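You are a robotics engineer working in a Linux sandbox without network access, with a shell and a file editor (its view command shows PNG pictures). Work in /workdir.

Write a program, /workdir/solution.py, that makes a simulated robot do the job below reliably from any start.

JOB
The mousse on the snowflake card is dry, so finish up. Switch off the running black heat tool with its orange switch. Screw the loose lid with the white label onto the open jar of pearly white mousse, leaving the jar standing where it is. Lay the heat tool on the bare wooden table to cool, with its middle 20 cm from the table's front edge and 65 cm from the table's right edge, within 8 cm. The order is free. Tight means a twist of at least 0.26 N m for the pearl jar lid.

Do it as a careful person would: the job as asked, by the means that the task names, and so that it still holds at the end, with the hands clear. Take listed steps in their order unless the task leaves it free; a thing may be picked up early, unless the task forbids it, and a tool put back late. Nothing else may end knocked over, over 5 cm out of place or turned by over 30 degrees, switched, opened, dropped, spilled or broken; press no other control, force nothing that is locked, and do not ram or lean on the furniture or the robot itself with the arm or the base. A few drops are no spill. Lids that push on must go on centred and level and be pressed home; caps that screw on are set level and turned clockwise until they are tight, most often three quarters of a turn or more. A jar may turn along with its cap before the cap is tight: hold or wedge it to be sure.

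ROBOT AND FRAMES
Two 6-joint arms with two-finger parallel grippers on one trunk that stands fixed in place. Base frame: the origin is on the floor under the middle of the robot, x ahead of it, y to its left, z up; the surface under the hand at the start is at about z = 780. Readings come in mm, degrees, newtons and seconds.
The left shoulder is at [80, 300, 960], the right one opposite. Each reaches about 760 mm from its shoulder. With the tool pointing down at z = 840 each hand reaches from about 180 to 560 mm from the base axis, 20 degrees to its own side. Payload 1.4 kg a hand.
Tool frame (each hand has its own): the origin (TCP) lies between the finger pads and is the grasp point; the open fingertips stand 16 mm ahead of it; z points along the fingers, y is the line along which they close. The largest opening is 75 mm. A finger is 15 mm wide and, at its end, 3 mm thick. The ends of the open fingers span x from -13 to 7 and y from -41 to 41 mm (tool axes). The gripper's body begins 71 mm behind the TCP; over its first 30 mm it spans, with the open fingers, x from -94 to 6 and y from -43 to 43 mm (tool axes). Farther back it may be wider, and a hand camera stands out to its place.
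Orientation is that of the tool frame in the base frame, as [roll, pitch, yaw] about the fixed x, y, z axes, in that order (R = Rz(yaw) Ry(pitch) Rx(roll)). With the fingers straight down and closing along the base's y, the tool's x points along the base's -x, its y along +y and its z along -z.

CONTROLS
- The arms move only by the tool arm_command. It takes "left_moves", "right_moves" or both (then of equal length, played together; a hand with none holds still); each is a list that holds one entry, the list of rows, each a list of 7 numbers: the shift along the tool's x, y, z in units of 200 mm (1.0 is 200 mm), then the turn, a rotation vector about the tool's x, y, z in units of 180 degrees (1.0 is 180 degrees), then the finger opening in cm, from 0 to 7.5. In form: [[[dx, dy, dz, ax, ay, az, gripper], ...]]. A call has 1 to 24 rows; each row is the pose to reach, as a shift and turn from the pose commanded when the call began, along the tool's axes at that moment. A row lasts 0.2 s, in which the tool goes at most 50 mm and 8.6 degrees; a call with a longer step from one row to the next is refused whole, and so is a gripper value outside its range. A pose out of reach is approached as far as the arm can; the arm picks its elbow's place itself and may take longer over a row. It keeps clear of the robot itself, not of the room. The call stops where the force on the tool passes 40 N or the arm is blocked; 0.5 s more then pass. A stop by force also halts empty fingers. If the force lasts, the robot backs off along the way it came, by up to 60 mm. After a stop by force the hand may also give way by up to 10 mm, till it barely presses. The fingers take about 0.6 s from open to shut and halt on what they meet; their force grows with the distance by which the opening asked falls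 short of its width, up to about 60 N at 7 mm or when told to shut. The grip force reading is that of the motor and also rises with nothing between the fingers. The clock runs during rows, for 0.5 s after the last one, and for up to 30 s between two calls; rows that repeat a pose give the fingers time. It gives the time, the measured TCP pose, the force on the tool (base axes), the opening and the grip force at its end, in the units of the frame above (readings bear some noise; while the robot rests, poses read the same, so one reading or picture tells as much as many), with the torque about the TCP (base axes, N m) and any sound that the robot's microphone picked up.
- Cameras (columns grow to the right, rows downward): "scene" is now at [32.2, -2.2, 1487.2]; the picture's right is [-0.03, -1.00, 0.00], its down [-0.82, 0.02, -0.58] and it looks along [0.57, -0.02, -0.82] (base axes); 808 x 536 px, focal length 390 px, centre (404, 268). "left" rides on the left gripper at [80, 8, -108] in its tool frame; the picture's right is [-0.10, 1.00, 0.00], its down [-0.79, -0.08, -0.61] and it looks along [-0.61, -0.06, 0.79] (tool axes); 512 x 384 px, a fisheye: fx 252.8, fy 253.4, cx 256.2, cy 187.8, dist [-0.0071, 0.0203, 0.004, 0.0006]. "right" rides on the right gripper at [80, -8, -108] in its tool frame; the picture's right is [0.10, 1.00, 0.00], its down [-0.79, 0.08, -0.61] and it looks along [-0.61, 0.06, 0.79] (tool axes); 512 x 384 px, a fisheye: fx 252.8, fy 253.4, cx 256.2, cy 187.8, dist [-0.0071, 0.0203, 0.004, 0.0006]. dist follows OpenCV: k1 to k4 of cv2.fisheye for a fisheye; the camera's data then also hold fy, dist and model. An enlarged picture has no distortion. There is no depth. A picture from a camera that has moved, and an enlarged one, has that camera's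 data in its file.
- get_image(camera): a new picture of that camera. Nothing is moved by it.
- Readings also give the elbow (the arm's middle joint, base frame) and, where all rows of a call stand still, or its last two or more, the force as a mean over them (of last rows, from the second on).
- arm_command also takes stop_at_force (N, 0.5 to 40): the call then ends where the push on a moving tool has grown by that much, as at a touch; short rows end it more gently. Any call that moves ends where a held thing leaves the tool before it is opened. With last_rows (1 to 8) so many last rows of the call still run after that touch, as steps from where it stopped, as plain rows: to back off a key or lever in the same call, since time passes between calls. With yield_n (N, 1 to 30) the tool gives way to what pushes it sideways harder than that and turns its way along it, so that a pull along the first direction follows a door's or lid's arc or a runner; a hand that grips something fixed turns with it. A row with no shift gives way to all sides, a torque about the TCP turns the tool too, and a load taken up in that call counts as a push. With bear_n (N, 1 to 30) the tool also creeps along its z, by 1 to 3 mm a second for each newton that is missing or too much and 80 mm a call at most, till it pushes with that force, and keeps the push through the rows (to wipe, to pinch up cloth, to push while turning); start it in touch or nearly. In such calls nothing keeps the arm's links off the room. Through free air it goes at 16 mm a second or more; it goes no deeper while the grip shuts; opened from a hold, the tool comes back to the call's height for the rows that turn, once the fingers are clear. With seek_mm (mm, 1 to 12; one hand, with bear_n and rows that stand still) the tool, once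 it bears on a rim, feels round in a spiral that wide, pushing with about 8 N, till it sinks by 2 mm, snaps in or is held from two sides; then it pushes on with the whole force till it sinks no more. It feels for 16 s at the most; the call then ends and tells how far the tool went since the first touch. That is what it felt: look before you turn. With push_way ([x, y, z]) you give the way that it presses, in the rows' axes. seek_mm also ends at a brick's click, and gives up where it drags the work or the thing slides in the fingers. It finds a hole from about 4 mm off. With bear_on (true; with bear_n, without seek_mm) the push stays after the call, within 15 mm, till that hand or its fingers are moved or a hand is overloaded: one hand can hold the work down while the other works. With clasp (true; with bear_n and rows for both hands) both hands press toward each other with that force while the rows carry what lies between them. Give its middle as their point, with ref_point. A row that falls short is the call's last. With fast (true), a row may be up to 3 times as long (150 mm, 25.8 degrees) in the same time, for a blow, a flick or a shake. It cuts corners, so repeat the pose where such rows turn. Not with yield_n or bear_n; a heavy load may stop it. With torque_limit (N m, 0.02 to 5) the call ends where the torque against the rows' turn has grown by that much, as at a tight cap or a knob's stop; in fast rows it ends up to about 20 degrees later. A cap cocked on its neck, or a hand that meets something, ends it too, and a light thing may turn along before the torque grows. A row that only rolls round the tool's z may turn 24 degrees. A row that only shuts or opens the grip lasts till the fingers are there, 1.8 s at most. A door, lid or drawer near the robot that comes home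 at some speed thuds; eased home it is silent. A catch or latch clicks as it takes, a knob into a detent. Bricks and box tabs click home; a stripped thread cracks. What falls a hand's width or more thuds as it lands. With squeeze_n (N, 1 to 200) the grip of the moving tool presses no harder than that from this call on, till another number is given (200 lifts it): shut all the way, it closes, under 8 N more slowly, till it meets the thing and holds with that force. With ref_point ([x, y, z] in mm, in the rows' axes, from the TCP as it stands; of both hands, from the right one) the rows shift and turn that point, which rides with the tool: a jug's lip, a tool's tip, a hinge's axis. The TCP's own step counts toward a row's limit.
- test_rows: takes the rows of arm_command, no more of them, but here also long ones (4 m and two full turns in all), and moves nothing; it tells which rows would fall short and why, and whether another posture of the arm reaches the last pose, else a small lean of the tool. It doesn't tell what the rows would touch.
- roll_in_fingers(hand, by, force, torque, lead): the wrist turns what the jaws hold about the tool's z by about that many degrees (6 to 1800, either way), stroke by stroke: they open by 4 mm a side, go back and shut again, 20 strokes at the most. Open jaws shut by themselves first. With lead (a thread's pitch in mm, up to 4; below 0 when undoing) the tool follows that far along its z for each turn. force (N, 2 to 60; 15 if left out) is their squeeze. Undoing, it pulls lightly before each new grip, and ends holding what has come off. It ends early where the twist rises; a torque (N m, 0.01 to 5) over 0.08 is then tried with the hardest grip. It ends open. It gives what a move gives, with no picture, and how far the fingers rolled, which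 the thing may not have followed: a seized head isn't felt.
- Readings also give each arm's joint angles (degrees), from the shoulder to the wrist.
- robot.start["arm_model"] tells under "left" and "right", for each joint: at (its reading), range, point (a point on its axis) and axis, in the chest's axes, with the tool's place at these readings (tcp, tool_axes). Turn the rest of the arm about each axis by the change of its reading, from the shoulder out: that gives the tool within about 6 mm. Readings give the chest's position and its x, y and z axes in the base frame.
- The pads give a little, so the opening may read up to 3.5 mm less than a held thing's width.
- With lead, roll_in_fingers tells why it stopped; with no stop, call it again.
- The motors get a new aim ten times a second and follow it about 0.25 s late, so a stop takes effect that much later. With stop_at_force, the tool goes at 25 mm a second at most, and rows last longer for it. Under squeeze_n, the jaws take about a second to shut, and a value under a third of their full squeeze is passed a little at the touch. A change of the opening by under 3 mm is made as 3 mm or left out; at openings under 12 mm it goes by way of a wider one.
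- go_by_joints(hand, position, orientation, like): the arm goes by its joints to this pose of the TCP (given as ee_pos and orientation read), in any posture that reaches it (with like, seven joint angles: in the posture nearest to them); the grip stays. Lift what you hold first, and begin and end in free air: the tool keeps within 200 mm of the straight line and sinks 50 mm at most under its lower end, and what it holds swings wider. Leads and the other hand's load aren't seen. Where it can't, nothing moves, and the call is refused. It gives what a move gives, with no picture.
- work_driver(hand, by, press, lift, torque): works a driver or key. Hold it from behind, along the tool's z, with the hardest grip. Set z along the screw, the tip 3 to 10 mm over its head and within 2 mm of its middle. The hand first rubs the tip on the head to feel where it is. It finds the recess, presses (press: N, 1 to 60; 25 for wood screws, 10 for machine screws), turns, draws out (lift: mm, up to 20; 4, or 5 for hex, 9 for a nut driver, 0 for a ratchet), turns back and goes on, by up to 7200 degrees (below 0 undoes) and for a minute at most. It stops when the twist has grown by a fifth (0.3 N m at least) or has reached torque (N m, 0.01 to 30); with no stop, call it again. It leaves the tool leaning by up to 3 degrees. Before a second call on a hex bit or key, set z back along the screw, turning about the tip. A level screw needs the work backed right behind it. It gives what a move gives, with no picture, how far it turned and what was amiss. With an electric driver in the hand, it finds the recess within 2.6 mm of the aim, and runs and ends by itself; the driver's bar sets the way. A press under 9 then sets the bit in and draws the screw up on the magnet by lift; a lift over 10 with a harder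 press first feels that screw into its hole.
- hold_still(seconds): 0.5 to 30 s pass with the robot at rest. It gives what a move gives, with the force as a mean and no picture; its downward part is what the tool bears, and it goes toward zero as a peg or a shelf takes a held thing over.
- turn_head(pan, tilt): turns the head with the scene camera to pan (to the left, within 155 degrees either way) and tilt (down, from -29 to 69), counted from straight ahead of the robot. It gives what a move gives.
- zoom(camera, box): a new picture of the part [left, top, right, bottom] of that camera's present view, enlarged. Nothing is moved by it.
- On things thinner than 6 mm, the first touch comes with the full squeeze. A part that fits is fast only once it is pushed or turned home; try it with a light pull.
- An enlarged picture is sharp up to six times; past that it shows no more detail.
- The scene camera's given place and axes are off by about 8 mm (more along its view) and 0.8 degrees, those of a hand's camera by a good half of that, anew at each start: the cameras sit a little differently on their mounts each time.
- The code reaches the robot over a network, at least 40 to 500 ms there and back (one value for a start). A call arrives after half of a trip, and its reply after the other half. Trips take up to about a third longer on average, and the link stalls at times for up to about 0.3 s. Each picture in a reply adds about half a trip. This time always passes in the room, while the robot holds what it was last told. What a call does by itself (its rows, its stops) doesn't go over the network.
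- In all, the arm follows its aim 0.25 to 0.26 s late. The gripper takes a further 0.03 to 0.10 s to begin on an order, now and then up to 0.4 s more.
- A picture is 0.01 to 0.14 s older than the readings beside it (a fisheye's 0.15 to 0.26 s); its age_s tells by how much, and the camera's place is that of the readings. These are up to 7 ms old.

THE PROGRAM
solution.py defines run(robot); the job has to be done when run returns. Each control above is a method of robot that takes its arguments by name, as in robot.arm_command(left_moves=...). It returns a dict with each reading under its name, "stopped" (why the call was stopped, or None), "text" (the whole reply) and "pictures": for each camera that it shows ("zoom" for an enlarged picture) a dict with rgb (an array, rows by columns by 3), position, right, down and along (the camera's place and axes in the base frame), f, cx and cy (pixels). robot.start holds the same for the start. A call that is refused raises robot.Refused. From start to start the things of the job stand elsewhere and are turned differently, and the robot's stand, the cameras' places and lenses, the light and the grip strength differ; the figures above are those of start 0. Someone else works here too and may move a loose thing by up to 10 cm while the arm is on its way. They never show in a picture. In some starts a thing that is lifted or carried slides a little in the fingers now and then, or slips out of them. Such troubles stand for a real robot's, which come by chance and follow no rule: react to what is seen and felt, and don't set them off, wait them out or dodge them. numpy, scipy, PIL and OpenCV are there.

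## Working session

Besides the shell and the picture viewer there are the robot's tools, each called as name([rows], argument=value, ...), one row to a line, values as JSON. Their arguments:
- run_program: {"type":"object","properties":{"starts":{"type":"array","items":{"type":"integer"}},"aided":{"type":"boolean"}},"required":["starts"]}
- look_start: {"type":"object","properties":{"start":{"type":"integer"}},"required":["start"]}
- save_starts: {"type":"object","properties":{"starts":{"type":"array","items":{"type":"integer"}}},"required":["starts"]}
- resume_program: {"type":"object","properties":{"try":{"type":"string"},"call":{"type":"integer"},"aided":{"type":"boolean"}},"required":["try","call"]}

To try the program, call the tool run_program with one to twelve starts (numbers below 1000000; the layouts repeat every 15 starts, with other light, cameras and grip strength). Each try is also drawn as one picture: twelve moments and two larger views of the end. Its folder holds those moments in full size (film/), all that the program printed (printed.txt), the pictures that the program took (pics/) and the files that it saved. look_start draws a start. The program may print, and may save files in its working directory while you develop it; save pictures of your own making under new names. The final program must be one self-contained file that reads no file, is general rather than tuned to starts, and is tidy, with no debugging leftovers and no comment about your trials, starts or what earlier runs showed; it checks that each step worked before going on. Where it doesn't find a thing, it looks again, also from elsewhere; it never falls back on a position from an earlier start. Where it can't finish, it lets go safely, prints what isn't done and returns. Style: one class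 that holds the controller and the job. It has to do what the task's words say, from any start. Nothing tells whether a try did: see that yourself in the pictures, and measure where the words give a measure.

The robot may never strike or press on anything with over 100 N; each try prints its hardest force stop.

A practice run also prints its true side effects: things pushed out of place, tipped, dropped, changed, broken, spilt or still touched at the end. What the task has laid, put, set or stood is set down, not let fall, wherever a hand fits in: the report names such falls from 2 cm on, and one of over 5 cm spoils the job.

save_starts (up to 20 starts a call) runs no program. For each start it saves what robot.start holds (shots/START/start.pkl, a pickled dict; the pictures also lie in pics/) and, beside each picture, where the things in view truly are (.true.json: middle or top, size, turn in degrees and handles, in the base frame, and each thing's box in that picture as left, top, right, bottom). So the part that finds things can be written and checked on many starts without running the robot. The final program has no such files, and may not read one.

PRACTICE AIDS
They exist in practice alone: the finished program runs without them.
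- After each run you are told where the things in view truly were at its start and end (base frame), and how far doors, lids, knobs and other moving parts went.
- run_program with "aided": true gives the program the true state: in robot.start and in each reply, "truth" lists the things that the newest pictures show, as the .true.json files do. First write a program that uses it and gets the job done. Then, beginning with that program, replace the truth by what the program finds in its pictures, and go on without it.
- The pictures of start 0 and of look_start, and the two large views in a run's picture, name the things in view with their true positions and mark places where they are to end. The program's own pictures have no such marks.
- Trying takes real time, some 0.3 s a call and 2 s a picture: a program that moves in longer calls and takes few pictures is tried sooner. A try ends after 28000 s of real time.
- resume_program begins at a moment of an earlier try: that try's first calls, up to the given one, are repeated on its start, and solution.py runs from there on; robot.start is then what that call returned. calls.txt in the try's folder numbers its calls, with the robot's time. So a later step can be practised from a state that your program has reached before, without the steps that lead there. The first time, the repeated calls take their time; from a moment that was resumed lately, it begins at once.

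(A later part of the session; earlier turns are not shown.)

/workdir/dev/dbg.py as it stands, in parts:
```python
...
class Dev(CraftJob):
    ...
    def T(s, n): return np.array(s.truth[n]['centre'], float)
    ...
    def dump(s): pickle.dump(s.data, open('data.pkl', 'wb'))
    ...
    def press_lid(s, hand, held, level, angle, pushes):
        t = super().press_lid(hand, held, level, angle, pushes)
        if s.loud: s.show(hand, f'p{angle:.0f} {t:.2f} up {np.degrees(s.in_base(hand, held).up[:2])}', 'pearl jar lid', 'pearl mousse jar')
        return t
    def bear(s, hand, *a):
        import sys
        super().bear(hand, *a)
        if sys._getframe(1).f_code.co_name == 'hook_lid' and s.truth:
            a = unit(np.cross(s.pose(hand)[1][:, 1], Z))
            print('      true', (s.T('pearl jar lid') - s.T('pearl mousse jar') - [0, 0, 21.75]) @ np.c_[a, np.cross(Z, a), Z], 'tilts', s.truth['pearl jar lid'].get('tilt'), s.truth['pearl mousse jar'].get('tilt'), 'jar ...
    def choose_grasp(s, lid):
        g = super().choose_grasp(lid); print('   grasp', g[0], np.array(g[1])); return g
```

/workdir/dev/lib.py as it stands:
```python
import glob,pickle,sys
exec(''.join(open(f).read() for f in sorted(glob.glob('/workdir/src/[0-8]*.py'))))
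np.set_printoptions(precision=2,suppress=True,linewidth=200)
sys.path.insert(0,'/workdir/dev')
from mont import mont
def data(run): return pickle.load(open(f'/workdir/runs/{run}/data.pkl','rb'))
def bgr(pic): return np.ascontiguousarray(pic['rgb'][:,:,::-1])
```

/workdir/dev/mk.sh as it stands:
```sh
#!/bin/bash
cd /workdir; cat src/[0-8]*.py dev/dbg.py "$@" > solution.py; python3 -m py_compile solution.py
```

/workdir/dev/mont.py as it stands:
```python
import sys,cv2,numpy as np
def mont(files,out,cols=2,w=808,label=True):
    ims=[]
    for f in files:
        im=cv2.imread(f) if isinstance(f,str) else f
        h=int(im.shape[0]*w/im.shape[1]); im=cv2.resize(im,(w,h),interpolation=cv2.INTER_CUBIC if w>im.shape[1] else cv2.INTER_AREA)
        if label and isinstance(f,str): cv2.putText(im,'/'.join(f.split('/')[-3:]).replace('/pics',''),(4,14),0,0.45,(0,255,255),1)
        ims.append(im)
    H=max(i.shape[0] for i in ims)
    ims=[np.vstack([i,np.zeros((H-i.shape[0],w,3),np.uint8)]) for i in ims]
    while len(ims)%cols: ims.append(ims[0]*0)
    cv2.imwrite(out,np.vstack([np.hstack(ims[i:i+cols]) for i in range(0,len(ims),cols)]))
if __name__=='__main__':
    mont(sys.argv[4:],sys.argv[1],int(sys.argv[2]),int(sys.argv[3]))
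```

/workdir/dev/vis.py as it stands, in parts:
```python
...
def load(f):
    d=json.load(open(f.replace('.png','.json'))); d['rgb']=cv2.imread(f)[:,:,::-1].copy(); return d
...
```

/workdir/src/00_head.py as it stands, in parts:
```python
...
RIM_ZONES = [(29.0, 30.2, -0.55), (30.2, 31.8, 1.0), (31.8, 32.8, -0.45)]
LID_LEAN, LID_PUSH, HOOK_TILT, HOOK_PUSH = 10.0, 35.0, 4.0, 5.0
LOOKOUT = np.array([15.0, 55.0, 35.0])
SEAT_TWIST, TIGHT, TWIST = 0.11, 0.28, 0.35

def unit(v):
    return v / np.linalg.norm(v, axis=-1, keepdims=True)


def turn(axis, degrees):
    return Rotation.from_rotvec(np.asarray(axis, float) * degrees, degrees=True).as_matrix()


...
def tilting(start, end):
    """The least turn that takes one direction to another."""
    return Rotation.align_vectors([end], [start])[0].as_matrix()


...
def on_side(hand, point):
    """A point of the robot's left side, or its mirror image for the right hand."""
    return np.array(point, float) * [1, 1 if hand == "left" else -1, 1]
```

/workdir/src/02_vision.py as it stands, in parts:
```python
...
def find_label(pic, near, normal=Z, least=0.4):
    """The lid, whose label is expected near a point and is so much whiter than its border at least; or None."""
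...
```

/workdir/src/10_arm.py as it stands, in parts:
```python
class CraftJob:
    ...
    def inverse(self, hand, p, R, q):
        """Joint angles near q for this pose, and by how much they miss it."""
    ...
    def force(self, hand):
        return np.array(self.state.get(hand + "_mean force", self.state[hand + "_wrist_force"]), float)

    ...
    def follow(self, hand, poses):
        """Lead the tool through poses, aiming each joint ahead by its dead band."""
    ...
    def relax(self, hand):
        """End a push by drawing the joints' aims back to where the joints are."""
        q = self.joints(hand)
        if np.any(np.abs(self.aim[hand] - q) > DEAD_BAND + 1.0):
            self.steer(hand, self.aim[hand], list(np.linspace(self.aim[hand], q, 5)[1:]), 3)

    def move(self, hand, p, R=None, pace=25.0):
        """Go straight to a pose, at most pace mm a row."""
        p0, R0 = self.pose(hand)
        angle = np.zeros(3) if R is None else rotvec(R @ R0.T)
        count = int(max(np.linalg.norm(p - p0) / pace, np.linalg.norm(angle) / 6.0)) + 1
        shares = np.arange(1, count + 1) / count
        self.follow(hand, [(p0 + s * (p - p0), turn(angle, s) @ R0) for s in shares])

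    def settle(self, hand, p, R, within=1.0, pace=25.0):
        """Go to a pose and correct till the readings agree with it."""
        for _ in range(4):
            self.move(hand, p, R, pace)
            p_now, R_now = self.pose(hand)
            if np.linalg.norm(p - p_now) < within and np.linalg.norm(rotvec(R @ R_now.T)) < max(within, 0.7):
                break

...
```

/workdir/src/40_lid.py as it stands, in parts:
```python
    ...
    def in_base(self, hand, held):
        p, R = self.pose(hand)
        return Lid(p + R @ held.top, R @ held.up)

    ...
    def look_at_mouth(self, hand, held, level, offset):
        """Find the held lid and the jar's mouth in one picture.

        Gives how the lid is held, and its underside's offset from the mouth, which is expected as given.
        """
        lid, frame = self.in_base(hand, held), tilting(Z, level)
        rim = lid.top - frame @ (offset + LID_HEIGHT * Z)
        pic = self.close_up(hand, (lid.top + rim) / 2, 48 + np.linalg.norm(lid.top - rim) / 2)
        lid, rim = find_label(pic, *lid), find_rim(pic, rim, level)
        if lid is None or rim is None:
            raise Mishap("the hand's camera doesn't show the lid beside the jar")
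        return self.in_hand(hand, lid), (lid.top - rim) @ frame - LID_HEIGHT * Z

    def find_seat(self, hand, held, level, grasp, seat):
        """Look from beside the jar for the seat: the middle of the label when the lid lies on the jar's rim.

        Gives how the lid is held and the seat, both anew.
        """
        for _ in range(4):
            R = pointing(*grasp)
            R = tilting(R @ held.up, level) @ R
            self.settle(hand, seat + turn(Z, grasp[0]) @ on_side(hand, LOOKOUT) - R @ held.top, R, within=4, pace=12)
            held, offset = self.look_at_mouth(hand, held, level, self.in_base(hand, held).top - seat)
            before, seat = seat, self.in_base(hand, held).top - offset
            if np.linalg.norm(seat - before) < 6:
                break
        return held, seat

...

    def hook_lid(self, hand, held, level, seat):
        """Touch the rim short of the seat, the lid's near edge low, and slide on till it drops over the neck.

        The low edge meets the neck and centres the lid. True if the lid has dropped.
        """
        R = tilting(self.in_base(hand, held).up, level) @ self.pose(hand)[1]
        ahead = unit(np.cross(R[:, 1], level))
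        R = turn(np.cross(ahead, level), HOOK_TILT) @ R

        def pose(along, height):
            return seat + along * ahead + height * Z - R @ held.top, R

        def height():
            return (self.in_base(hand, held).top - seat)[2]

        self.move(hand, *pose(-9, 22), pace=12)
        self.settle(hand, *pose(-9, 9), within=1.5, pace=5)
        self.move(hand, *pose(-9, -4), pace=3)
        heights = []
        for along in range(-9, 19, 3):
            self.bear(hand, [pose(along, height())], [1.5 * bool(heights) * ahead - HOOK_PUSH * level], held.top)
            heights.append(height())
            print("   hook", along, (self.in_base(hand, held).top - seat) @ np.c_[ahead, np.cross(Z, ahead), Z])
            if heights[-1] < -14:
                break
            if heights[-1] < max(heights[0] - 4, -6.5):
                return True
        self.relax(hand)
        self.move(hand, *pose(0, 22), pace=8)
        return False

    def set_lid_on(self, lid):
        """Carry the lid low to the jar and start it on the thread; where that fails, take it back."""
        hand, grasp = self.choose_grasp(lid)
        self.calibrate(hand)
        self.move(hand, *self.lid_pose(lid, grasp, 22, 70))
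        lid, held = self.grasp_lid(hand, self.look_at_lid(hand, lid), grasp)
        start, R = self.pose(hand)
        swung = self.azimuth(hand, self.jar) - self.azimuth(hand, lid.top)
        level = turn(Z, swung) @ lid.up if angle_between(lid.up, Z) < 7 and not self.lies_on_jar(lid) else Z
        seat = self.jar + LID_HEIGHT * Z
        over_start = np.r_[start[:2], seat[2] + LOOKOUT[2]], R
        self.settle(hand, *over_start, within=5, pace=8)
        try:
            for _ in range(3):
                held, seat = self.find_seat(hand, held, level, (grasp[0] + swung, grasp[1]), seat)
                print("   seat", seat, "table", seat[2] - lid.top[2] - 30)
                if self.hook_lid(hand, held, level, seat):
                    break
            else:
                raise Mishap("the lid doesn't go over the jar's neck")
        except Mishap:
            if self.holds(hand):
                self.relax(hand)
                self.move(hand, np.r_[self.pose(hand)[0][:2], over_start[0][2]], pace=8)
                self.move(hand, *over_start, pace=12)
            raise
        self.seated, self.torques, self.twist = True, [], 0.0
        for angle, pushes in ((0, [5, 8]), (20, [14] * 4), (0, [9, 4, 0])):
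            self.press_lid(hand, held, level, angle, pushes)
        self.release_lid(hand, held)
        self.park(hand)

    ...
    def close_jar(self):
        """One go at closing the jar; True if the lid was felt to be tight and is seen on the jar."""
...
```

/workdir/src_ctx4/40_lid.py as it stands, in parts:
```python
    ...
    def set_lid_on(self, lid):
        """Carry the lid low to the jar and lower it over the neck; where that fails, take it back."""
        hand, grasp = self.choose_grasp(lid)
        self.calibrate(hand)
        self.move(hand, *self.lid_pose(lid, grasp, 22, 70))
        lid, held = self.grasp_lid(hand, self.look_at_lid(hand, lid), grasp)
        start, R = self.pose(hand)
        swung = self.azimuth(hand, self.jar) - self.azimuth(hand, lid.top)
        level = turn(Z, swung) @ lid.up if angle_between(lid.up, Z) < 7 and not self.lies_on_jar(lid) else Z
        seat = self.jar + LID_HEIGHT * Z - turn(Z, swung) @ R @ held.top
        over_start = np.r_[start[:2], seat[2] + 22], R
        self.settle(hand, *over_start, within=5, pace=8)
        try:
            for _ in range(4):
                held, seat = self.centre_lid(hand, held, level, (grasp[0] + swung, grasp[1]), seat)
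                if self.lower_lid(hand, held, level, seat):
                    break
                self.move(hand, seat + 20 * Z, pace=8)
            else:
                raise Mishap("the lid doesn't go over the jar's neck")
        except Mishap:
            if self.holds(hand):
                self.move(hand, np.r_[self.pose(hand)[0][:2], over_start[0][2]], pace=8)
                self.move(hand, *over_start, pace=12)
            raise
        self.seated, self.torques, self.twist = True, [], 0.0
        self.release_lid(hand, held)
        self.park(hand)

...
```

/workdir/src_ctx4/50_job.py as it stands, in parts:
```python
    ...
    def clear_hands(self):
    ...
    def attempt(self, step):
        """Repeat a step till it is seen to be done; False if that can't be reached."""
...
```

```bash
cd /workdir && for s in 8 2 12; do echo == $s; grep -E "offset|seat|hook" runs/030_start$s/log.txt | cut -c1-170 | head -38; done; grep -E "^p0|^p20|^grip" runs/030_start2/log.txt | cut -c1-170 | head -8
```

```text
== 8
    offset [53.9 24.4 26.7] true [53.  22.  24.2] held [-0.4 -0.1  5.9] [-10.   -0.2]
    offset [53.4 19.2 31.3] true [53.  17.  28.2] held [-0.4 -0.3  6. ] [-10.   -0.1]
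   seat [475.2  96.1 823.5] table 2.2486930388878363
      true [-8.7 -3.7  0.2] tilts 4 0 jar [477.  96.] F [0.6 0.4 3.7]   hook -9 [-9.5 -0.9 -2.7]
      true [-5.3 -2.4 -0.8] tilts 4 0 jar [478.  95.] F [-4.6 -1.9  3.2]   hook -6 [-3.9 -0.8 -3.3]
      true [-4.5 -3.  -0.8] tilts 4 0 jar [479.  95.] F [-6.4 -2.9  3.5]   hook -3 [-1.6 -0.  -3.4]
      true [-3.1 -2.7 -0.8] tilts 4 0 jar [480.  94.] F [-6.5 -2.6  3.4]   hook 0 [ 0.8 -0.  -3. ]
      true [-2.3 -3.3 -0.8] tilts 4 0 jar [482.  92.] F [-5.7 -2.6  3.5]   hook 3 [ 4.8  0.5 -2.9]
      true [-0.3 -2.2 -1.8] tilts 4 0 jar [483.  90.] F [-6.5 -2.8  2.7]   hook 6 [ 8.1  0.8 -4.1]
      true [ 1.1 -2.  -5.8] tilts 3 0 jar [482.  90.] F [-7.2 -3.4  1.9]   hook 9 [ 9.7  0.1 -8.5]
== 2
    offset [48.5 54.7 33.3] true [49.  54.  32.2] held [-6.8 -0.2  7.1] [-16.5   0. ]
    offset [48.2 32.5 38.3] true [48.  30.  36.2] held [-6.9 -0.1  7.1] [-16.5  -0. ]
   seat [418.  -73.5 826.3] table 0.12857101504334878
      true [-7.1 -1.  -0.8] tilts 4 0 jar [420. -60.] F [-2.8  0.3  3.7]   hook -9 [-9.1 -1.4  1.6]
      true [-5.6  0.3 -1.8] tilts 4 0 jar [422. -64.] F [-8.7  0.9  2.7]   hook -6 [-3.7 -1.7  1.7]
      true [-4.2  0.2 -1.8] tilts 4 0 jar [423. -65.] F [-6.9  0.5  2.4]   hook -3 [-1.2 -1.7  1.8]
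      true [-3.5  0.9 -1.8] tilts 5 0 jar [425. -68.] F [-8.   0.6  2.5]   hook 0 [ 3.6 -1.5  1.7]
      true [-2.8  0.2 -1.8] tilts 4 0 jar [425. -68.] F [-7.2 -0.   2.5]   hook 3 [ 3.9 -1.3  1.8]
      true [ 0.   0.  -7.8] tilts 2 2 jar [425. -68.] F [-5.7  0.5  1.7]   hook 6 [ 6.1 -1.5 -3.2]
== 12
    offset [45.6 34.8 38.9] true [46.  32.  38.2] held [ 0.2 -0.1  7.4] [-10.1   0. ]
   seat [307.2  94.2 820. ] table -1.6188833736820243
      true [-5.4 -4.5  0.2] tilts 4 0 jar [306.  93.] F [-2.1  0.2  3.7]   hook -9 [-8.5 -0.1  0.3]
      true [-3.2 -4.   0.2] tilts 5 0 jar [307.  92.] F [-5.1  0.   3.8]   hook -6 [-4.5 -0.4  0.3]
      true [-3.2 -4.   0.2] tilts 4 0 jar [309.  91.] F [-5.3  0.5  4.3]   hook -3 [-2.5 -0.1  0.4]
      true [-1.8 -4.1  0.2] tilts 4 0 jar [309.  91.] F [-4.9  0.3  3.8]   hook 0 [-0.7  0.2  0.2]
      true [-3.2 -4.   0.2] tilts 4 0 jar [312.  89.] F [-5.1  0.3  4.5]   hook 3 [2.2 0.6 0.2]
      true [-1.  -3.5 -0.8] tilts 4 0 jar [313.  88.] F [-5.8  0.1  4.7]   hook 6 [4.9 0.9 0. ]
      true [-2.4 -3.3 -0.8] tilts 4 0 jar [316.  86.] F [-4.7  0.   4.6]   hook 9 [7.7 1.2 0.1]
      true [-1.8 -4.1 -0.8] tilts 4 0 jar [318.  85.] F [-4.6  0.3  4.3]   hook 12 [10.7  1.4 -0.1]
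      true [-1.7 -2.7 -0.8] tilts 4 0 jar [320.  82.] F [-4.8 -0.1  4.8]   hook 15 [14.2  1.6  0. ]
      true [-1.7 -2.7 -0.8] tilts 4 0 jar [323.  80.] F [-5.2  0.3  3.9]   hook 18 [17.5  1.2  0.1]
et_lid_on/hook_lid/relax l t 63.8 [320.9  84.3 827.2] F [ 0.7  0.3 -0.5] T [ 8.  1. -3.] w 72.1 lid [320, 78, 816] -114.0 4 jar [323, 80, 795] -138.0 0 
    offset [26.1 45.1 35. ] true [26.  42.  34.2] held [0.2 0.1 7.4] [-10.5  -0.1]
    offset [46.5 34.5 35. ] true [46.  30.  33.2] held [ 0.4 -0.   7.5] [-10.6  -0. ]
   seat [324.6  81.7 819.3] table -2.309296492232079
      true [-6.  -3.7  0.2] tilts 4 0 jar [323.  80.] F [-2.  -0.2  3.7]   hook -9 [-8.7  0.8  0.5]
      true [-4.6 -3.9  0.2] tilts 4 0 jar [325.  79.] F [-1.8 -0.8  3.8]   hook -6 [-4.7  1.3  0.3]
      true [-4.6 -3.9  0.2] tilts 4 0 jar [325.  79.] F [-5.5 -0.4  3.5]   hook -3 [-4.5  1.3  0.4]
      true [-2.4 -3.3  0.2] tilts 4 0 jar [326.  78.] F [-5.5 -0.4  4.2]   hook 0 [-1.8  1.3  0.8]
      true [-2.4 -3.3  0.2] tilts 4 0 jar [328.  76.] F [-4.6 -0.6  3. ]   hook 3 [1.7 1.6 0.7]
      true [-1.7 -2.7  0.2] tilts 4 0 jar [330.  75.] F [-5.3 -0.5  3.8]   hook 6 [4.7 1.7 0.6]
      true [-1.7 -2.7 -0.8] tilts 4 0 jar [332.  73.] F [-5.4 -0.9  4.1]   hook 9 [7.7 2.2 0.5]
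      true [-1.  -3.5 -0.8] tilts 4 0 jar [334.  72.] F [-4.8 -0.5  3.6]   hook 12 [10.5  2.   0.5]
      true [-0.3 -2.8 -0.8] tilts 4 0 jar [336.  70.] F [-5.1 -0.6  4.2]   hook 15 [13.8  2.1  0.5]
      true [ 0.5 -2.2 -0.8] tilts 4 0 jar [337.  69.] F [-6.3 -0.5  4.2]   hook 18 [15.5  2.1  0.5]
et_lid_on/hook_lid/relax l t 102.4 [337.1  74.6 827.4] F [-2.5  1.9 -0.6] T [3. 1. 1.] w 72.1 lid [335, 67, 816] -115.0 4 jar [337, 69, 795] -144.0 0 
    offset [29.6 43.5 32.4] true [31.  41.  32.2] held [0.4 0.1 7.5] [-10.8  -0.1]
    offset [47.3 33.1 35.9] true [48.  29.  35.2] held [0.4 0.1 7.5] [-10.8  -0.1]
   seat [339.8  71.  820. ] table -1.6077476472709122
      true [-4.5 -2.5 -0.8] tilts 4 0 jar [337.  69.] F [3.7 0.4 4.6]   hook -9 [-8.1  0.1 -0.4]
      true [-4.5 -2.4 -0.8] tilts 4 0 jar [338.  68.] F [-3.9  0.   3.8]   hook -6 [-6.   0.1 -0.5]
      true [-4.5 -2.4 -0.8] tilts 4 0 jar [340.  67.] F [-5.6  0.   3.6]   hook -3 [-3.4  0.3 -0.5]
      true [-2.3 -1.9 -0.8] tilts 4 0 jar [341.  66.] F [-4.8 -0.5  3.3]   hook 0 [-0.5  1.4 -0.3]
      true [-1.7 -2.7 -0.8] tilts 4 0 jar [343.  65.] F [-5.2 -0.   3.5]   hook 3 [ 2.1  1.2 -0.3]
      true [-0.2 -2.8 -0.8] tilts 5 0 jar [345.  64.] F [-4.8 -0.1  3.6]   hook 6 [ 5.8  1.1 -0.5]
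      true [-0.3 -2.8 -0.8] tilts 4 0 jar [347.  62.] F [-5.4 -0.2  3.6]   hook 9 [ 9.   1.7 -0.7]
      true [-0.9 -2.  -0.8] tilts 4 0 jar [350.  60.] F [-4.8 -0.   4.1]   hook 12 [12.   1.7 -0.7]
grip l t 26.7 [432.9 107.3 800.9] F [-1.2  0.3  1.3] T [ 3.  2. -2.] w 72.1 lid [440, 110, 787] -90.0 0 jar [420, -60, 795] 141.0 0 
p0 -0.06 up [-0.9  3.8] l t 51.3 [414.1 -74.3 825.3] F [-4.2  4.7  4.9] T [-22. -14.  -5.] w 72.1 lid [425, -68, 810] -107.0 2 jar [425, -68, 796] 154.0 2 
p20 0.08 up [-1.3  3.6] l t 53.5 [417.9 -73.  823.4] F [-3.5  4.6 11.3] T [-32.  -2.   8.] w 72.1 lid [429, -68, 810] -126.0 2 jar [429, -68, 796] 147.0 2 
p0 -0.03 up [-1.5  3.9] l t 55.4 [419.8 -72.5 827.3] F [-3.9  3.8 -1.4] T [-9. -6. -3.] w 72.1 lid [428, -68, 810] -126.0 2 jar [428, -67, 796] 147.0 2 
grip l t 56.4 [419.7 -72.8 827.4] F [-1.7  2.2 -0.4] T [-2. -5.  1.] w 75.1 lid [428, -68, 809] -126.0 0 jar [428, -68, 795] 147.0 0 
grip r t 93.1 [430.3 -57.7 826.5] F [-0.9 -0.2  1.8] T [-7.  4.  0.] w 71.3 lid [429, -67, 809] -125.0 0 jar [429, -67, 795] 147.0 0 
p0 -0.02 up [-1.8 -0.2] r t 95.6 [425.2 -58.8 815.3] F [-1.5 -0.2 27.5] T [ 30. -28.  -1.] w 71.3 lid [429, -67, 809] -125.0 0 jar [429, -67, 795] 147.0 0 
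grip r t 128.3 [427.4 -58.  823.4] F [-3.4 -2.2  0. ] T [1. 0. 5.] w 75.1 lid [428, -68, 807] 25.0 0 jar [428, -68, 795] 147.0 0 
```

```bash
cd /workdir && cat > dev/ed.py <<'E'
def sub(f, a, b):
    s=open(f).read(); assert s.count(a)==1,(f,a,s.count(a)); open(f,'w').write(s.replace(a,b))
def between(f, a, b, new):
    s=open(f).read(); i=s.index(a); k=s.index(b,i) if b else len(s); open(f,'w').write(s[:i]+new+s[k:])
E
python3 - <<'E'
exec(open('/workdir/dev/ed.py').read())
between('src/40_lid.py','    def hook_lid','    def set_lid_on','''    def hook_lid(self, hand, held, level, seat):
        """Feel for the rim short of the seat with the lid's near edge low, move on, level the lid and lower it.

        The low edge meets the jar's neck and centres it in the lid. True if the lid has sunk over the neck.
        """
        R = tilting(self.in_base(hand, held).up, level) @ self.pose(hand)[1]
        ahead = unit(np.cross(R[:, 1], level))

        def pose(along, height, tilt=HOOK_TILT):
            tilted = turn(np.cross(ahead, level), tilt) @ R
            return seat + along * ahead + height * Z - tilted @ held.top, tilted

        def height():
            print("   hook", (self.in_base(hand, held).top - seat) @ np.c_[ahead, np.cross(Z, ahead), Z])
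            return (self.in_base(hand, held).top - seat)[2]

        self.move(hand, *pose(-9, 22), pace=12)
        self.settle(hand, *pose(-9, 9), within=1.5, pace=5)
        self.move(hand, *pose(-9, -5), pace=3)
        self.bear(hand, [pose(-9, height())], [-3 * level], held.top)
        rim = height()
        if rim > -9:
            self.relax(hand)
            self.follow(hand, [pose(along, rim + 1) for along in range(-7, 6, 2)])
            height()
            self.follow(hand, [pose(5 + 2 * s, rim + 1 - 7 * s, HOOK_TILT * (1 - s)) for s in np.linspace(0, 1, 7)[1:]])
            height()
            self.press_lid(hand, held, level, 0, [4, 8])
            if height() < rim - 2.5:
                return True
        self.relax(hand)
        self.move(hand, *pose(0, 22, 0), pace=8)
        return False

''')
sub('src/00_head.py','LID_LEAN, LID_PUSH, HOOK_TILT, HOOK_PUSH = 10.0, 35.0, 4.0, 5.0\nLOOKOUT = np.array([15.0, 55.0, 35.0])\n','LID_LEAN, LID_PUSH, HOOK_TILT = 10.0, 35.0, 8.0\nLOOKOUT = np.array([35.0, 0.0, 55.0])\n')
sub('src/40_lid.py','on_side(hand, LOOKOUT)','LOOKOUT')
sub('src/40_lid.py','Look from beside the jar for the seat','Look from beyond the jar for the seat')
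sub('src/40_lid.py',"doesn't show the lid beside the jar","doesn't show the lid and the jar")
sub('src/40_lid.py','seat[2] + LOOKOUT[2]], R','seat[2] + 22], R')
sub('src/40_lid.py','((0, [5, 8]), (20, [14] * 4), (0, [9, 4, 0]))','((20, [14] * 4), (0, [9, 4, 0]))')
between('dev/dbg.py','    def bear','    def choose_grasp','''    def in_base(s, hand, held):
        import sys
        f = sys._getframe(1)
        if f.f_code.co_name == 'height' and s.truth and s.state['clock'] != getattr(s, 'last', 0):
            s.last = s.state['clock']; a = unit(np.cross(s.pose(hand)[1][:, 1], Z)); F = np.c_[a, np.cross(Z, a), Z]
            print('      true', (s.T('pearl jar lid') - s.T('pearl mousse jar') - [0, 0, 21.75]) @ F, 'tilts', s.truth['pearl jar lid'].get('tilt'), s.truth['pearl mousse jar'].get('tilt'), 'jar', s.T('pearl mousse jar')[:2], 'F', s.force(hand) @ F, end='')
        return super().in_base(hand, held)
''')
E
cat > dev/e17.py <<'E'
def run(robot):
    j = Dev(robot); j.verbose = lambda n: False
    import contextlib, io
    out = io.StringIO()
    try:
        with contextlib.redirect_stdout(out):
            j.clear_hands(); j.attempt(lambda: j.close_jar() or j.seated)
    finally:
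        open('log.txt', 'w').write(out.getvalue()); j.dump()
        print('\n'.join(l for l in out.getvalue().splitlines() if l.startswith(('Trouble', 'While', 'Not', 'The', '   grasp'))), j.seated)
E
dev/mk.sh dev/e17.py
```

```text
(no output)
```

run_program(starts=[8,2,12,14], aided=true)

```text
start 8: the program ran to its end; ended at 67 s after 56 calls; force stops 0; side effects: none; picture: runs/031_start8/film.png
truly, at the start (base frame, mm): heat tool switch middle [617.0, -53.0, 841.0], turned to 14.0 degrees (shut 0.0, open 14.0); pearl mousse jar middle [477.0, 96.0, 795.0], turned -6.0 degrees; heat tool middle [641.0, -28.0, 813.0], turned 45.0 degrees; craft table middle [702.0, 50.0, 390.0], turned -90.0 degrees; pearl jar lid middle [440.0, 210.0, 787.0], turned -90.0 degrees; craft spatula middle [400.0, 454.0, 786.0], turned -90.0 degrees; plain teal card middle [595.0, 435.0, 780.0], its own corners [[536.0, 501.0, 780.0], [546.0, 361.0, 780.0], [654.0, 369.0, 780.0], [644.0, 509.0, 780.0]], 100% lying open; heat tool cord middle [655.0, -359.0, 788.0]; left tape strip middle [643.0, 54.0, 789.0], turned -90.0 degrees; heat tool plug middle [680.0, -525.0, 828.0], turned -90.0 degrees; right tape strip middle [683.0, -82.0, 789.0], turned -90.0 degrees; white card middle [730.0, 440.0, 780.0], its own corners [[682.0, 514.0, 780.0], [670.0, 375.0, 780.0], [778.0, 366.0, 780.0], [790.0, 505.0, 780.0]], 100% lying open; wire stand middle [682.0, -52.0, 813.0], turned to 0.0 degrees (shut 0.0, open 65.0); teal snowflake card middle [712.0, 96.0, 787.0], its own corners [[625.0, 112.0, 787.0], [718.0, 7.0, 788.0], [798.0, 79.0, 787.0], [706.0, 184.0, 787.0]], 100% lying open; snowflake stencil middle [677.0, -7.0, 787.0], turned -84.0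 degrees; glass craft mat middle [733.0, 41.0, 783.0], turned -90.0 degrees
truly, at the end (base frame, mm): heat tool switch middle [617.0, -53.0, 841.0], turned to 14.0 degrees (shut 0.0, open 14.0); pearl mousse jar middle [483.0, 93.0, 795.0], turned -7.0 degrees; heat tool middle [641.0, -28.0, 813.0], turned 45.0 degrees; craft table middle [702.0, 50.0, 390.0], turned -90.0 degrees; craft spatula middle [400.0, 454.0, 786.0], turned -90.0 degrees; plain teal card middle [595.0, 435.0, 780.0], its own corners [[536.0, 501.0, 780.0], [546.0, 361.0, 780.0], [654.0, 369.0, 780.0], [644.0, 509.0, 780.0]], 100% lying open; pearl jar lid middle [483.0, 93.0, 809.0], turned -120.0 degrees; heat tool cord middle [655.0, -359.0, 788.0]; heat tool plug middle [680.0, -525.0, 828.0], turned -90.0 degrees
truly, parts that move: heat tool switch turns from 0 (shut) to 14 (open) degrees: 14 at the start, 14 to 14 on the way, 14 at the end; wire stand turns from 0 (shut) to 65 (open) degrees: 0 at the start, 0 to 0 on the way, 0 at the end
   grasp left [-42.9  10. ] True

start 2: the program ran to its end; ended at 65 s after 49 calls; force stops 0; side effects: none; picture: runs/031_start2/film.png
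truly, at the start (base frame, mm): heat tool switch middle [617.0, -153.0, 841.0], turned to 14.0 degrees (shut 0.0, open 14.0); pearl mousse jar middle [420.0, -60.0, 795.0], turned 141.0 degrees; heat tool middle [641.0, -128.0, 813.0], turned 45.0 degrees; craft table middle [702.0, -50.0, 390.0], turned -90.0 degrees; craft spatula middle [400.0, 354.0, 786.0], turned -90.0 degrees; pearl jar lid middle [440.0, 110.0, 787.0], turned -90.0 degrees; plain teal card middle [595.0, 335.0, 780.0], its own corners [[536.0, 401.0, 780.0], [546.0, 261.0, 780.0], [654.0, 269.0, 780.0], [644.0, 409.0, 780.0]], 100% lying open; heat tool cord middle [655.0, -459.0, 788.0]; right tape strip middle [683.0, -182.0, 789.0], turned -90.0 degrees; wire stand middle [682.0, -152.0, 813.0], turned to 0.0 degrees (shut 0.0, open 65.0); white card middle [730.0, 340.0, 780.0], its own corners [[682.0, 414.0, 780.0], [670.0, 275.0, 780.0], [778.0, 266.0, 780.0], [790.0, 405.0, 780.0]], 100% lying open; snowflake stencil middle [677.0, -107.0, 787.0], turned -84.0 degrees; left tape strip middle [643.0, -46.0, 789.0], turned -90.0 degrees; glass craft mat middle [733.0, -59.0, 783.0], turned -90.0 degrees; heat tool plug middle [680.0, -625.0, 828.0], turned -90.0 degrees; far tape strip middle [763.0, -85.0, 789.0], turned -90.0 degrees
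truly, at the end (base frame, mm): heat tool switch middle [617.0, -153.0, 841.0], turned to 14.0 degrees (shut 0.0, open 14.0); pearl mousse jar middle [420.0, -60.0, 795.0], turned 141.0 degrees; heat tool middle [641.0, -128.0, 813.0], turned 45.0 degrees; craft table middle [702.0, -50.0, 390.0], turned -90.0 degrees; craft spatula middle [400.0, 354.0, 786.0], turned -90.0 degrees; plain teal card middle [595.0, 335.0, 780.0], its own corners [[536.0, 401.0, 780.0], [546.0, 261.0, 780.0], [654.0, 269.0, 780.0], [644.0, 409.0, 780.0]], 100% lying open; pearl jar lid middle [439.0, -86.0, 805.0], turned -126.0 degrees; heat tool cord middle [655.0, -459.0, 788.0]
truly, parts that move: heat tool switch turns from 0 (shut) to 14 (open) degrees: 14 at the start, 14 to 14 on the way, 14 at the end; wire stand turns from 0 (shut) to 65 (open) degrees: 0 at the start, 0 to 0 on the way, 0 at the end
   grasp left [-24.8  18. ] True

start 12: the program ran to its end; ended at 69 s after 44 calls; force stops 0; side effects: none; picture: runs/031_start12/film.png
truly, at the start (base frame, mm): heat tool switch middle [567.0, -53.0, 841.0], turned to 14.0 degrees (shut 0.0, open 14.0); pearl mousse jar middle [306.0, 93.0, 795.0], turned -135.0 degrees; heat tool middle [591.0, -28.0, 813.0], turned 45.0 degrees; craft table middle [652.0, 50.0, 390.0], turned -90.0 degrees; pearl jar lid middle [390.0, 210.0, 787.0], turned -90.0 degrees; craft spatula middle [350.0, 454.0, 786.0], turned -90.0 degrees; plain teal card middle [545.0, 435.0, 780.0], its own corners [[486.0, 501.0, 780.0], [496.0, 361.0, 780.0], [604.0, 369.0, 780.0], [594.0, 509.0, 780.0]], 100% lying open; heat tool cord middle [605.0, -359.0, 788.0]; heat tool plug middle [630.0, -525.0, 828.0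], turned -90.0 degrees; left tape strip middle [593.0, 54.0, 789.0], turned -90.0 degrees; white card middle [680.0, 440.0, 780.0], its own corners [[632.0, 514.0, 780.0], [620.0, 375.0, 780.0], [728.0, 366.0, 780.0], [740.0, 505.0, 780.0]], 100% lying open; right tape strip middle [633.0, -82.0, 789.0], turned -90.0 degrees; wire stand middle [632.0, -52.0, 813.0], turned to 0.0 degrees (shut 0.0, open 65.0); teal snowflake card middle [662.0, 96.0, 787.0], its own corners [[575.0, 112.0, 787.0], [668.0, 7.0, 788.0], [748.0, 79.0, 787.0], [656.0, 184.0, 787.0]], 100% lying open; snowflake stencil middle [627.0, -7.0, 787.0], turned -84.0 degrees; glass craft mat middle [683.0, 41.0, 783.0], turned -90.0 degrees
truly, at the end (base frame, mm): heat tool switch middle [567.0, -53.0, 841.0], turned to 14.0 degrees (shut 0.0, open 14.0); pearl mousse jar middle [310.0, 85.0, 795.0], turned -138.0 degrees; heat tool middle [591.0, -28.0, 813.0], turned 45.0 degrees; craft table middle [652.0, 50.0, 390.0], turned -90.0 degrees; craft spatula middle [350.0, 454.0, 786.0], turned -90.0 degrees; plain teal card middle [545.0, 435.0, 780.0], its own corners [[486.0, 501.0, 780.0], [496.0, 361.0, 780.0], [604.0, 369.0, 780.0], [594.0, 509.0, 780.0]], 100% lying open; pearl jar lid middle [310.0, 85.0, 809.0], turned -134.0 degrees; heat tool cord middle [605.0, -359.0, 788.0]; heat tool plug middle [630.0, -525.0, 828.0], turned -90.0 degrees; white card middle [680.0, 440.0, 780.0], its own corners [[632.0, 514.0, 780.0], [620.0, 375.0, 780.0], [728.0, 366.0, 780.0], [740.0, 505.0, 780.0]], 100% lying open
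truly, parts that move: heat tool switch turns from 0 (shut) to 14 (open) degrees: 14 at the start, 14 to 14 on the way, 14 at the end; wire stand turns from 0 (shut) to 65 (open) degrees: 0 at the start, 0 to 0 on the way, 0 at the end
   grasp left [-15.3  10. ] True

start 14: the program ran to its end; ended at 58 s after 43 calls; force stops 0; side effects: none; picture: runs/031_start14/film.png
truly, at the start (base frame, mm): heat tool switch middle [517.0, -103.0, 841.0], turned to 14.0 degrees (shut 0.0, open 14.0); pearl mousse jar middle [277.0, 72.0, 795.0], turned 4.0 degrees; heat tool middle [541.0, -78.0, 813.0], turned 45.0 degrees; craft table middle [602.0, 0.0, 390.0], turned -90.0 degrees; plain teal card middle [495.0, 385.0, 780.0], its own corners [[436.0, 451.0, 780.0], [446.0, 311.0, 780.0], [554.0, 319.0, 780.0], [544.0, 459.0, 780.0]], 100% lying open; pearl jar lid middle [340.0, 160.0, 787.0], turned -90.0 degrees; craft spatula middle [300.0, 404.0, 786.0], turned -90.0 degrees; heat tool cord middle [555.0, -409.0, 788.0]; right tape strip middle [583.0, -132.0, 789.0], turned -90.0 degrees; white card middle [630.0, 390.0, 780.0], its own corners [[582.0, 464.0, 780.0], [570.0, 325.0, 780.0], [678.0, 316.0, 780.0], [690.0, 455.0, 780.0]], 100% lying open; wire stand middle [582.0, -102.0, 813.0], turned to 0.0 degrees (shut 0.0, open 65.0); snowflake stencil middle [577.0, -57.0, 787.0], turned -84.0 degrees; heat tool plug middle [580.0, -575.0, 828.0], turned -90.0 degrees; left tape strip middle [543.0, 4.0, 789.0], turned -90.0 degrees; teal snowflake card middle [612.0, 46.0, 787.0], its own corners [[525.0, 62.0, 787.0], [618.0, -43.0, 788.0], [698.0, 29.0, 787.0], [606.0, 134.0, 787.0]], 100% lying open; brown gift tag middle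 [750.0, 370.0, 781.0], turned -82.0 degrees
truly, at the end (base frame, mm): heat tool switch middle [517.0, -103.0, 841.0], turned to 14.0 degrees (shut 0.0, open 14.0); pearl mousse jar middle [288.0, 67.0, 795.0], turned -3.0 degrees; heat tool middle [541.0, -78.0, 813.0], turned 45.0 degrees; craft table middle [602.0, 0.0, 390.0], turned -90.0 degrees; craft spatula middle [300.0, 404.0, 786.0], turned -90.0 degrees; plain teal card middle [495.0, 385.0, 780.0], its own corners [[436.0, 451.0, 780.0], [446.0, 311.0, 780.0], [554.0, 319.0, 780.0], [544.0, 459.0, 780.0]], 100% lying open; heat tool cord middle [555.0, -409.0, 788.0]; pearl jar lid middle [288.0, 67.0, 809.0], turned -129.0 degrees; heat tool plug middle [580.0, -575.0, 828.0], turned -90.0 degrees; white card middle [630.0, 390.0, 780.0], its own corners [[582.0, 464.0, 780.0], [570.0, 325.0, 780.0], [678.0, 316.0, 780.0], [690.0, 455.0, 780.0]], 100% lying open; cotton rag middle [545.0, 696.0, 781.0], its own corners [[427.0, 809.0, 781.0], [428.0, 593.0, 781.0], [647.0, 592.0, 781.0], [647.0, 807.0, 782.0]], 100% lying open; right tape strip middle [583.0, -132.0, 789.0], turned -90.0 degrees
truly, parts that move: heat tool switch turns from 0 (shut) to 14 (open) degrees: 14 at the start, 14 to 14 on the way, 14 at the end; wire stand turns from 0 (shut) to 65 (open) degrees: 0 at the start, 0 to 0 on the way, 0 at the end
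   grasp left [-27.5  10. ] True
```

```bash
cd /workdir && for s in 8 2 12 14; do echo == $s; grep -E "offset|seat|hook|^p20|^grip" runs/031_start$s/log.txt | cut -c1-160 | head -24; done
```

```text
== 8
grip l t 25.2 [438.5 212.5 799.1] F [ 3.6 -0.8 -0.3] T [ 0.  2. -3.] w 71.4 lid [438, 210, 787] -89.0 0 jar [477, 96, 795] -6.0 0 
    offset [ 31.  -30.1  52.9] true [ 31.  -30.   52.2] held [ 0.6 -0.2  8.1] [-10.1   0.1]
    offset [ 16.3 -26.7  54.8] true [ 16.  -27.   54.2] held [ 0.6 -0.2  8.1] [-10.1   0.2]
   seat [478.5  98.6 822.1] table 0.6495669717759256
      true [-8.6 -0.1 -1.8] tilts 8 0 jar [477.  96.] F [-0.8 -0.2  1.7]   hook [-8.8 -1.3 -3.4]
      true [-8.6 -0.1 -1.8] tilts 8 0 jar [477.  96.] F [-0.1 -0.1  3.4]   hook [-9.1 -1.4 -3.6]
      true [-0.6 -0.8 -4.8] tilts 7 0 jar [478.  95.] F [-4.9 -2.  -0.2]   hook [ 0.9 -2.1 -5.7]
      true [ 0.   0.  -6.8] tilts 0 0 jar [481.  93.] F [-4.3 -1.5  2.4]   hook [ 5.8 -0.2 -7.6]
      true [ 0.   0.  -6.8] tilts 0 0 jar [481.  93.] F [0.5 1.  9. ]   hook [ 5.2 -0.7 -8.5]
p20 0.11 up [2.5 0.4] l t 55.4 [482.   95.  820.4] F [ 0.6  0.1 14.2] T [-24. -15.  12.] w 71.4 lid [483, 93, 809] -120.0 0 jar [483, 93, 795] -7.0 0 
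grip l t 58.1 [483.4  95.2 822.1] F [ 1.5 -0.1  1. ] T [-6.  6.  1.] w 75.0 lid [483, 93, 809] -120.0 0 jar [483, 93, 795] -7.0 0 
== 2
grip l t 24.1 [436.5 104.2 800.9] F [-0.8  0.3  1.2] T [  0. -16.   0.] w 72.1 lid [439, 110, 787] -90.0 0 jar [420, -60, 795] 141.0 0 
    offset [28.8  1.1 53.5] true [29.   0.  52.2] held [-1.8 -0.2  5.7] [-17.5   0. ]
    offset [ 20.3 -20.9  48.5] true [ 20.  -21.   48.2] held [-1.7 -0.4  5.7] [-17.5  -0. ]
    offset [ 20.8 -21.1  54.4] true [ 21.  -21.   53.2] held [-1.9 -0.1  5.7] [-17.5  -0. ]
   seat [426.3 -74.8 832.6] table 7.628193330545059
      true [1.6 2.7 5.2] tilts 8 0 jar [420. -60.] F [ 1.7 -1.3  5. ]   hook [-7.4 -0.5  2.8]
      true [1.6 2.7 5.2] tilts 8 0 jar [420. -60.] F [-0.  -0.2  1.9]   hook [-8.  -1.1  3. ]
      true [15.   1.1  8.2] tilts 8 0 jar [420. -60.] F [-6.6  0.7 -0.1]   hook [ 5.6 -0.7  7. ]
      true [17.1  1.7  1.2] tilts 0 0 jar [420. -60.] F [-8.2 -0.3  0.2]   hook [ 8.  -1.  -2.5]
      true [16.4  1.1  0.2] tilts 1 0 jar [420. -60.] F [0.5 0.3 7.3]   hook [ 7.  -3.  -5.3]
p20 0.14 up [-0.   3.8] l t 52.9 [425.3 -80.9 829.9] F [-3.1  1.3 12.9] T [13. 14. 13.] w 72.1 lid [431, -73, 817] -126.0 0 jar [420, -60, 795] 141.0 0 
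grip l t 55.8 [425.7 -82.  833.9] F [-3.4  3.7 -0.1] T [-7.  2.  0.] w 75.1 lid [439, -86, 805] -126.0 33 jar [420, -60, 795] 141.0 0 
== 12
grip l t 26.8 [388.8 212.7 798. ] F [ 2.8 -0.7  0. ] T [6. 3. 0.] w 72.1 lid [389, 211, 787] -91.0 0 jar [306, 93, 795] -135.0 0 
    offset [ 25.  -25.3  57.4] true [ 24.  -26.   56.2] held [-0.2 -0.2  7.5] [-10.1   0.4]
   seat [308.1  97.8 820.7] table -0.9952539570473391
      true [-5.9 -2.3 -1.8] tilts 8 0 jar [306.  93.] F [ 0.2 -0.6  2.7]   hook [-6.8 -0.5 -2.9]
      true [-6.5 -1.6 -1.8] tilts 8 0 jar [306.  93.] F [-0.   0.1  1.4]   hook [-7.1 -0.6 -2.9]
      true [ 0.5 -2.2 -1.8] tilts 7 0 jar [308.  91.] F [-3.4 -0.4 -0.8]   hook [ 2.7 -1.  -2.9]
      true [ 0.   0.  -6.8] tilts 1 1 jar [310.  87.] F [-4.5  0.4  2.4]   hook [ 7.2 -1.4 -5.9]
      true [ 0.   0.  -6.8] tilts 1 1 jar [310.  87.] F [0.7 0.6 6.8]   hook [ 6.7 -1.6 -6.1]
p20 0.13 up [ 2.5 -2.3] l t 56.3 [311.6  93.1 821.3] F [ 0.3  0.9 12.3] T [-17.  -5.  13.] w 72.1 lid [311, 85, 809] -134.0 0 jar [311, 85, 795] -138.0 0 
grip l t 60.0 [311.9  92.  821.9] F [-2.1  2.  -0.5] T [-5. -5.  1.] w 75.1 lid [310, 85, 809] -134.0 0 jar [310, 85, 795] -138.0 0 
== 14
grip l t 22.1 [338.7 162.4 797.6] F [ 2.5 -1.7 -0.2] T [ 7.  3. -3.] w 72.0 lid [340, 160, 787] -90.0 0 jar [277, 72, 795] 4.0 0 
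    offset [ 21.9 -33.9  54.5] true [ 21.  -34.   54.2] held [-1.2 -0.4  6.2] [-9.6 -0.2]
    offset [ 22.4 -28.2  54.3] true [ 22.  -29.   53.2] held [-1.  -0.3  6.2] [-9.7 -0.2]
   seat [278.3  75.2 823.5] table 1.4669147386176746
      true [-8.5  1.  -0.8] tilts 8 0 jar [277.  72.] F [-0.1 -1.4  3.6]   hook [-8.9  0.8 -3. ]
      true [-8.6  0.9 -0.8] tilts 8 0 jar [277.  72.] F [-0.3 -0.4  2.3]   hook [-9.1  0.5 -3. ]
      true [-3.7  1.9 -1.8] tilts 7 0 jar [279.  69.] F [-3.4  0.5  1.1]   hook [ 0.  -0.5 -3.7]
      true [ 0.   0.  -7.8] tilts 1 1 jar [283.  68.] F [-4.2 -0.2  1.5]   hook [ 7.5  0.2 -7.1]
      true [ 0.   0.  -7.8] tilts 1 1 jar [283.  68.] F [0.  0.4 7. ]   hook [ 7.1  0.4 -7.4]
p20 0.07 up [1.1 0.3] l t 46.8 [287.1  70.9 821.2] F [ 1.3  1.1 12.3] T [-32.  21.   8.] w 72.0 lid [289, 66, 810] -129.0 1 jar [289, 67, 795] -3.0 1 
grip l t 50.0 [288.2  70.7 822.5] F [-2.1  2.9  0.4] T [-4.  1. -1.] w 75.0 lid [288, 67, 809] -129.0 0 jar [288, 67, 795] -3.0 0 
```

```bash
cd /workdir && cat > dev/t_z.py <<'E'
import sys; sys.path.insert(0,'dev')
from lib import *
class R0: pass
for run in sys.argv[1:]:
    print(run); r=R0(); r.start=pickle.load(open(f"shots/{int(run.split('start')[1])%15}/start.pkl",'rb')); j=CraftJob(r)
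    D=data(run); n=0
    for d in D:
        if d['tag'] not in('look_at_mouth','look_at_lid'): continue
        h=d['camera']; p,R=d['poses'][h]
        if d['width'][h]>73.5 or h!='left': continue
        lean=np.degrees(np.arccos(-R[2,2])); up=R@turn(Y,18 if lean>13 and 'start2' in run else 10)@(-Z)
        lid=find_label(d['pic'],p+R@[-1,0,6],up)
        if lid is None: continue
        t=np.array(d['truth']['pearl jar lid']['centre'])+[0,0,6.75]
        sh=np.array([80,300,0]); rad=unit((p-sh)*[1,1,0]); e=t-lid.top
        print('  r',round(np.linalg.norm((p-sh)[:2])),'z',round(t[2]),'err',np.array([e@rad,e@np.cross(Z,rad),e[2]]).round(1), 'up', np.degrees([lid.up@rad,lid.up@np.cross(Z,rad)]).round(1), d['truth']['pearl jar lid'].get('tilt'), 'q', j.inverse(h,p,R,j.chain[h]['at'])[0].round(0))
        n+=1
        if n>4: break
print(j.chain['left']['range'].T, j.chain['left']['point'], j.chain['left']['tcp'])
E
python3 dev/t_z.py 028_start2 030_start2 031_start2 028_start8 030_start8 031_start8; cat runs/031_start2/pics/$(ls runs/031_start2/pics | grep -E 'zoom.json' | tail -1) | head -c 700
```

```text
028_start2
  r 407 z 794 err [-3.9  6.9 -3. ] up [-2.5  2.1] 0 q [ 27.  34. 103.  23.  88.   3.]
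  r 540 z 842 err [-8.1  9.8 -6.7] up [-3.9  2.2] 0 q [43. 61. 41. 55. 88.  2.]
  r 553 z 842 err [-14.7   6.9 -10.6] up [-3.8  2.3] 0 q [45. 71. 22. 65. 89.  4.]
  r 508 z 855 err [-7.1  8.4 -7. ] up [-2.7  2. ] 1 q [45. 51. 58. 51. 89.  5.]
  r 497 z 857 err [-6.8 10.3 -6.5] up [-3.5  2.1] 0 q [45. 47. 65. 47. 89.  5.]
030_start2
  r 402 z 794 err [-3.9  5.6 -2.7] up [-3.  2.] 0 q [ 26.  34. 102.  24.  89.   2.]
  r 491 z 856 err [-4.6  9.6 -5.3] up [-3.6  2.4] 0 q [37. 47. 64. 49. 86. -4.]
  r 506 z 860 err [-6.   9.5 -4.8] up [-3.1  2.5] 0 q [39. 53. 53. 54. 87. -2.]
031_start2
  r 407 z 794 err [-4.3  6.6 -2.5] up [-2.8  2.3] 0 q [ 27.  34. 102.  23.  88.   2.]
  r 517 z 876 err [-5.5 10.4 -6.1] up [-3.5  2.5] 0 q [43. 54. 47. 57. 88.  3.]
  r 532 z 872 err [-11.7   7.9  -8.7] up [-2.6  2.3] 1 q [45. 63. 29. 67. 89.  5.]
  r 536 z 877 err [-15.1   5.6 -10.2] up [-2.9  2.1] 1 q [45. 69. 16. 74. 89.  4.]
028_start8
  r 369 z 794 err [ 0.2 -0.7  2.9] up [1.8 1.3] 0 q [ 14.  38.  97.  39.  84. -29.]
  r 494 z 841 err [ 3.3 -0.6 -2.3] up [1.  1.4] 0 q [ 28.  73.  17.  82.  84. -26.]
  r 485 z 834 err [ 0.8 -0.9 -2.9] up [3.2 1.4] 2 q [ 29.  71.  23.  80.  84. -26.]
  r 443 z 860 err [ 0.7 -3.7  2. ] up [2.  1.4] 0 q [ 26.  50.  59.  65.  84. -28.]
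  r 450 z 860 err [ 0.6 -0.9  1.4] up [1.8 1.4] 0 q [ 26.  52.  56.  66.  84. -28.]
030_start8
  r 370 z 794 err [-0.5 -1.2  2.8] up [1.7 1.2] 0 q [ 13.  38.  97.  39.  84. -29.]
  r 485 z 848 err [-0.2 -1.2 -0.3] up [2. 1.] 1 q [ 21.  67.  28.  78.  83. -33.]
  r 484 z 852 err [ 2.2 -1.6 -3. ] up [2.5 1.1] 1 q [ 22.  70.  20.  83.  83. -33.]
  r 454 z 816 err [ 1.9 -2.3  0.4] up [2.5 1.9] 0 q [ 24.  55.  60.  70.  98. 103.]
  r 454 z 814 err [ 0.5 -3.9  0.7] up [2.1 1.7] 0 q [24. 54. 61. 62. 97. 57.]
031_start8
  r 369 z 794 err [-0.3 -1.9  2.8] up [1.8 1.3] 0 q [ 13.  37.  97.  39.  84. -29.]
  r 483 z 876 err [ 4.1 -2.8  2.8] up [1.7 1.4] 0 q [ 27.  70.  16.  87.  84. -27.]
  r 473 z 878 err [-0.2 -3.4  0.8] up [1.7 1.3] 0 q [ 28.  60.  35.  77.  84. -27.]
[[-148.  -88.    2.  -88.    2. -118.]
 [ 173.  118.  175.   88.  178.  118.]] [[  60.   299.9  919.2]
 [  80.   300.   960.1]
 [ 198.4  300.4 1196.1]
 [ 440.8  301.4 1126.3]
 [ 480.2  301.6 1052.2]
 [ 440.7  301.6 1017. ]] [396.7 302.3 886. ]
{"position": [365.4, -12.2, 964.6], "right": [0.723, 0.6908, -0.0077], "down": [0.3676, -0.3754, 0.8509], "along": [0.5849, -0.618, -0.5253], "f": 374.4, "cx": 281.2, "cy": 395.3, "age_s": 0.224}
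```

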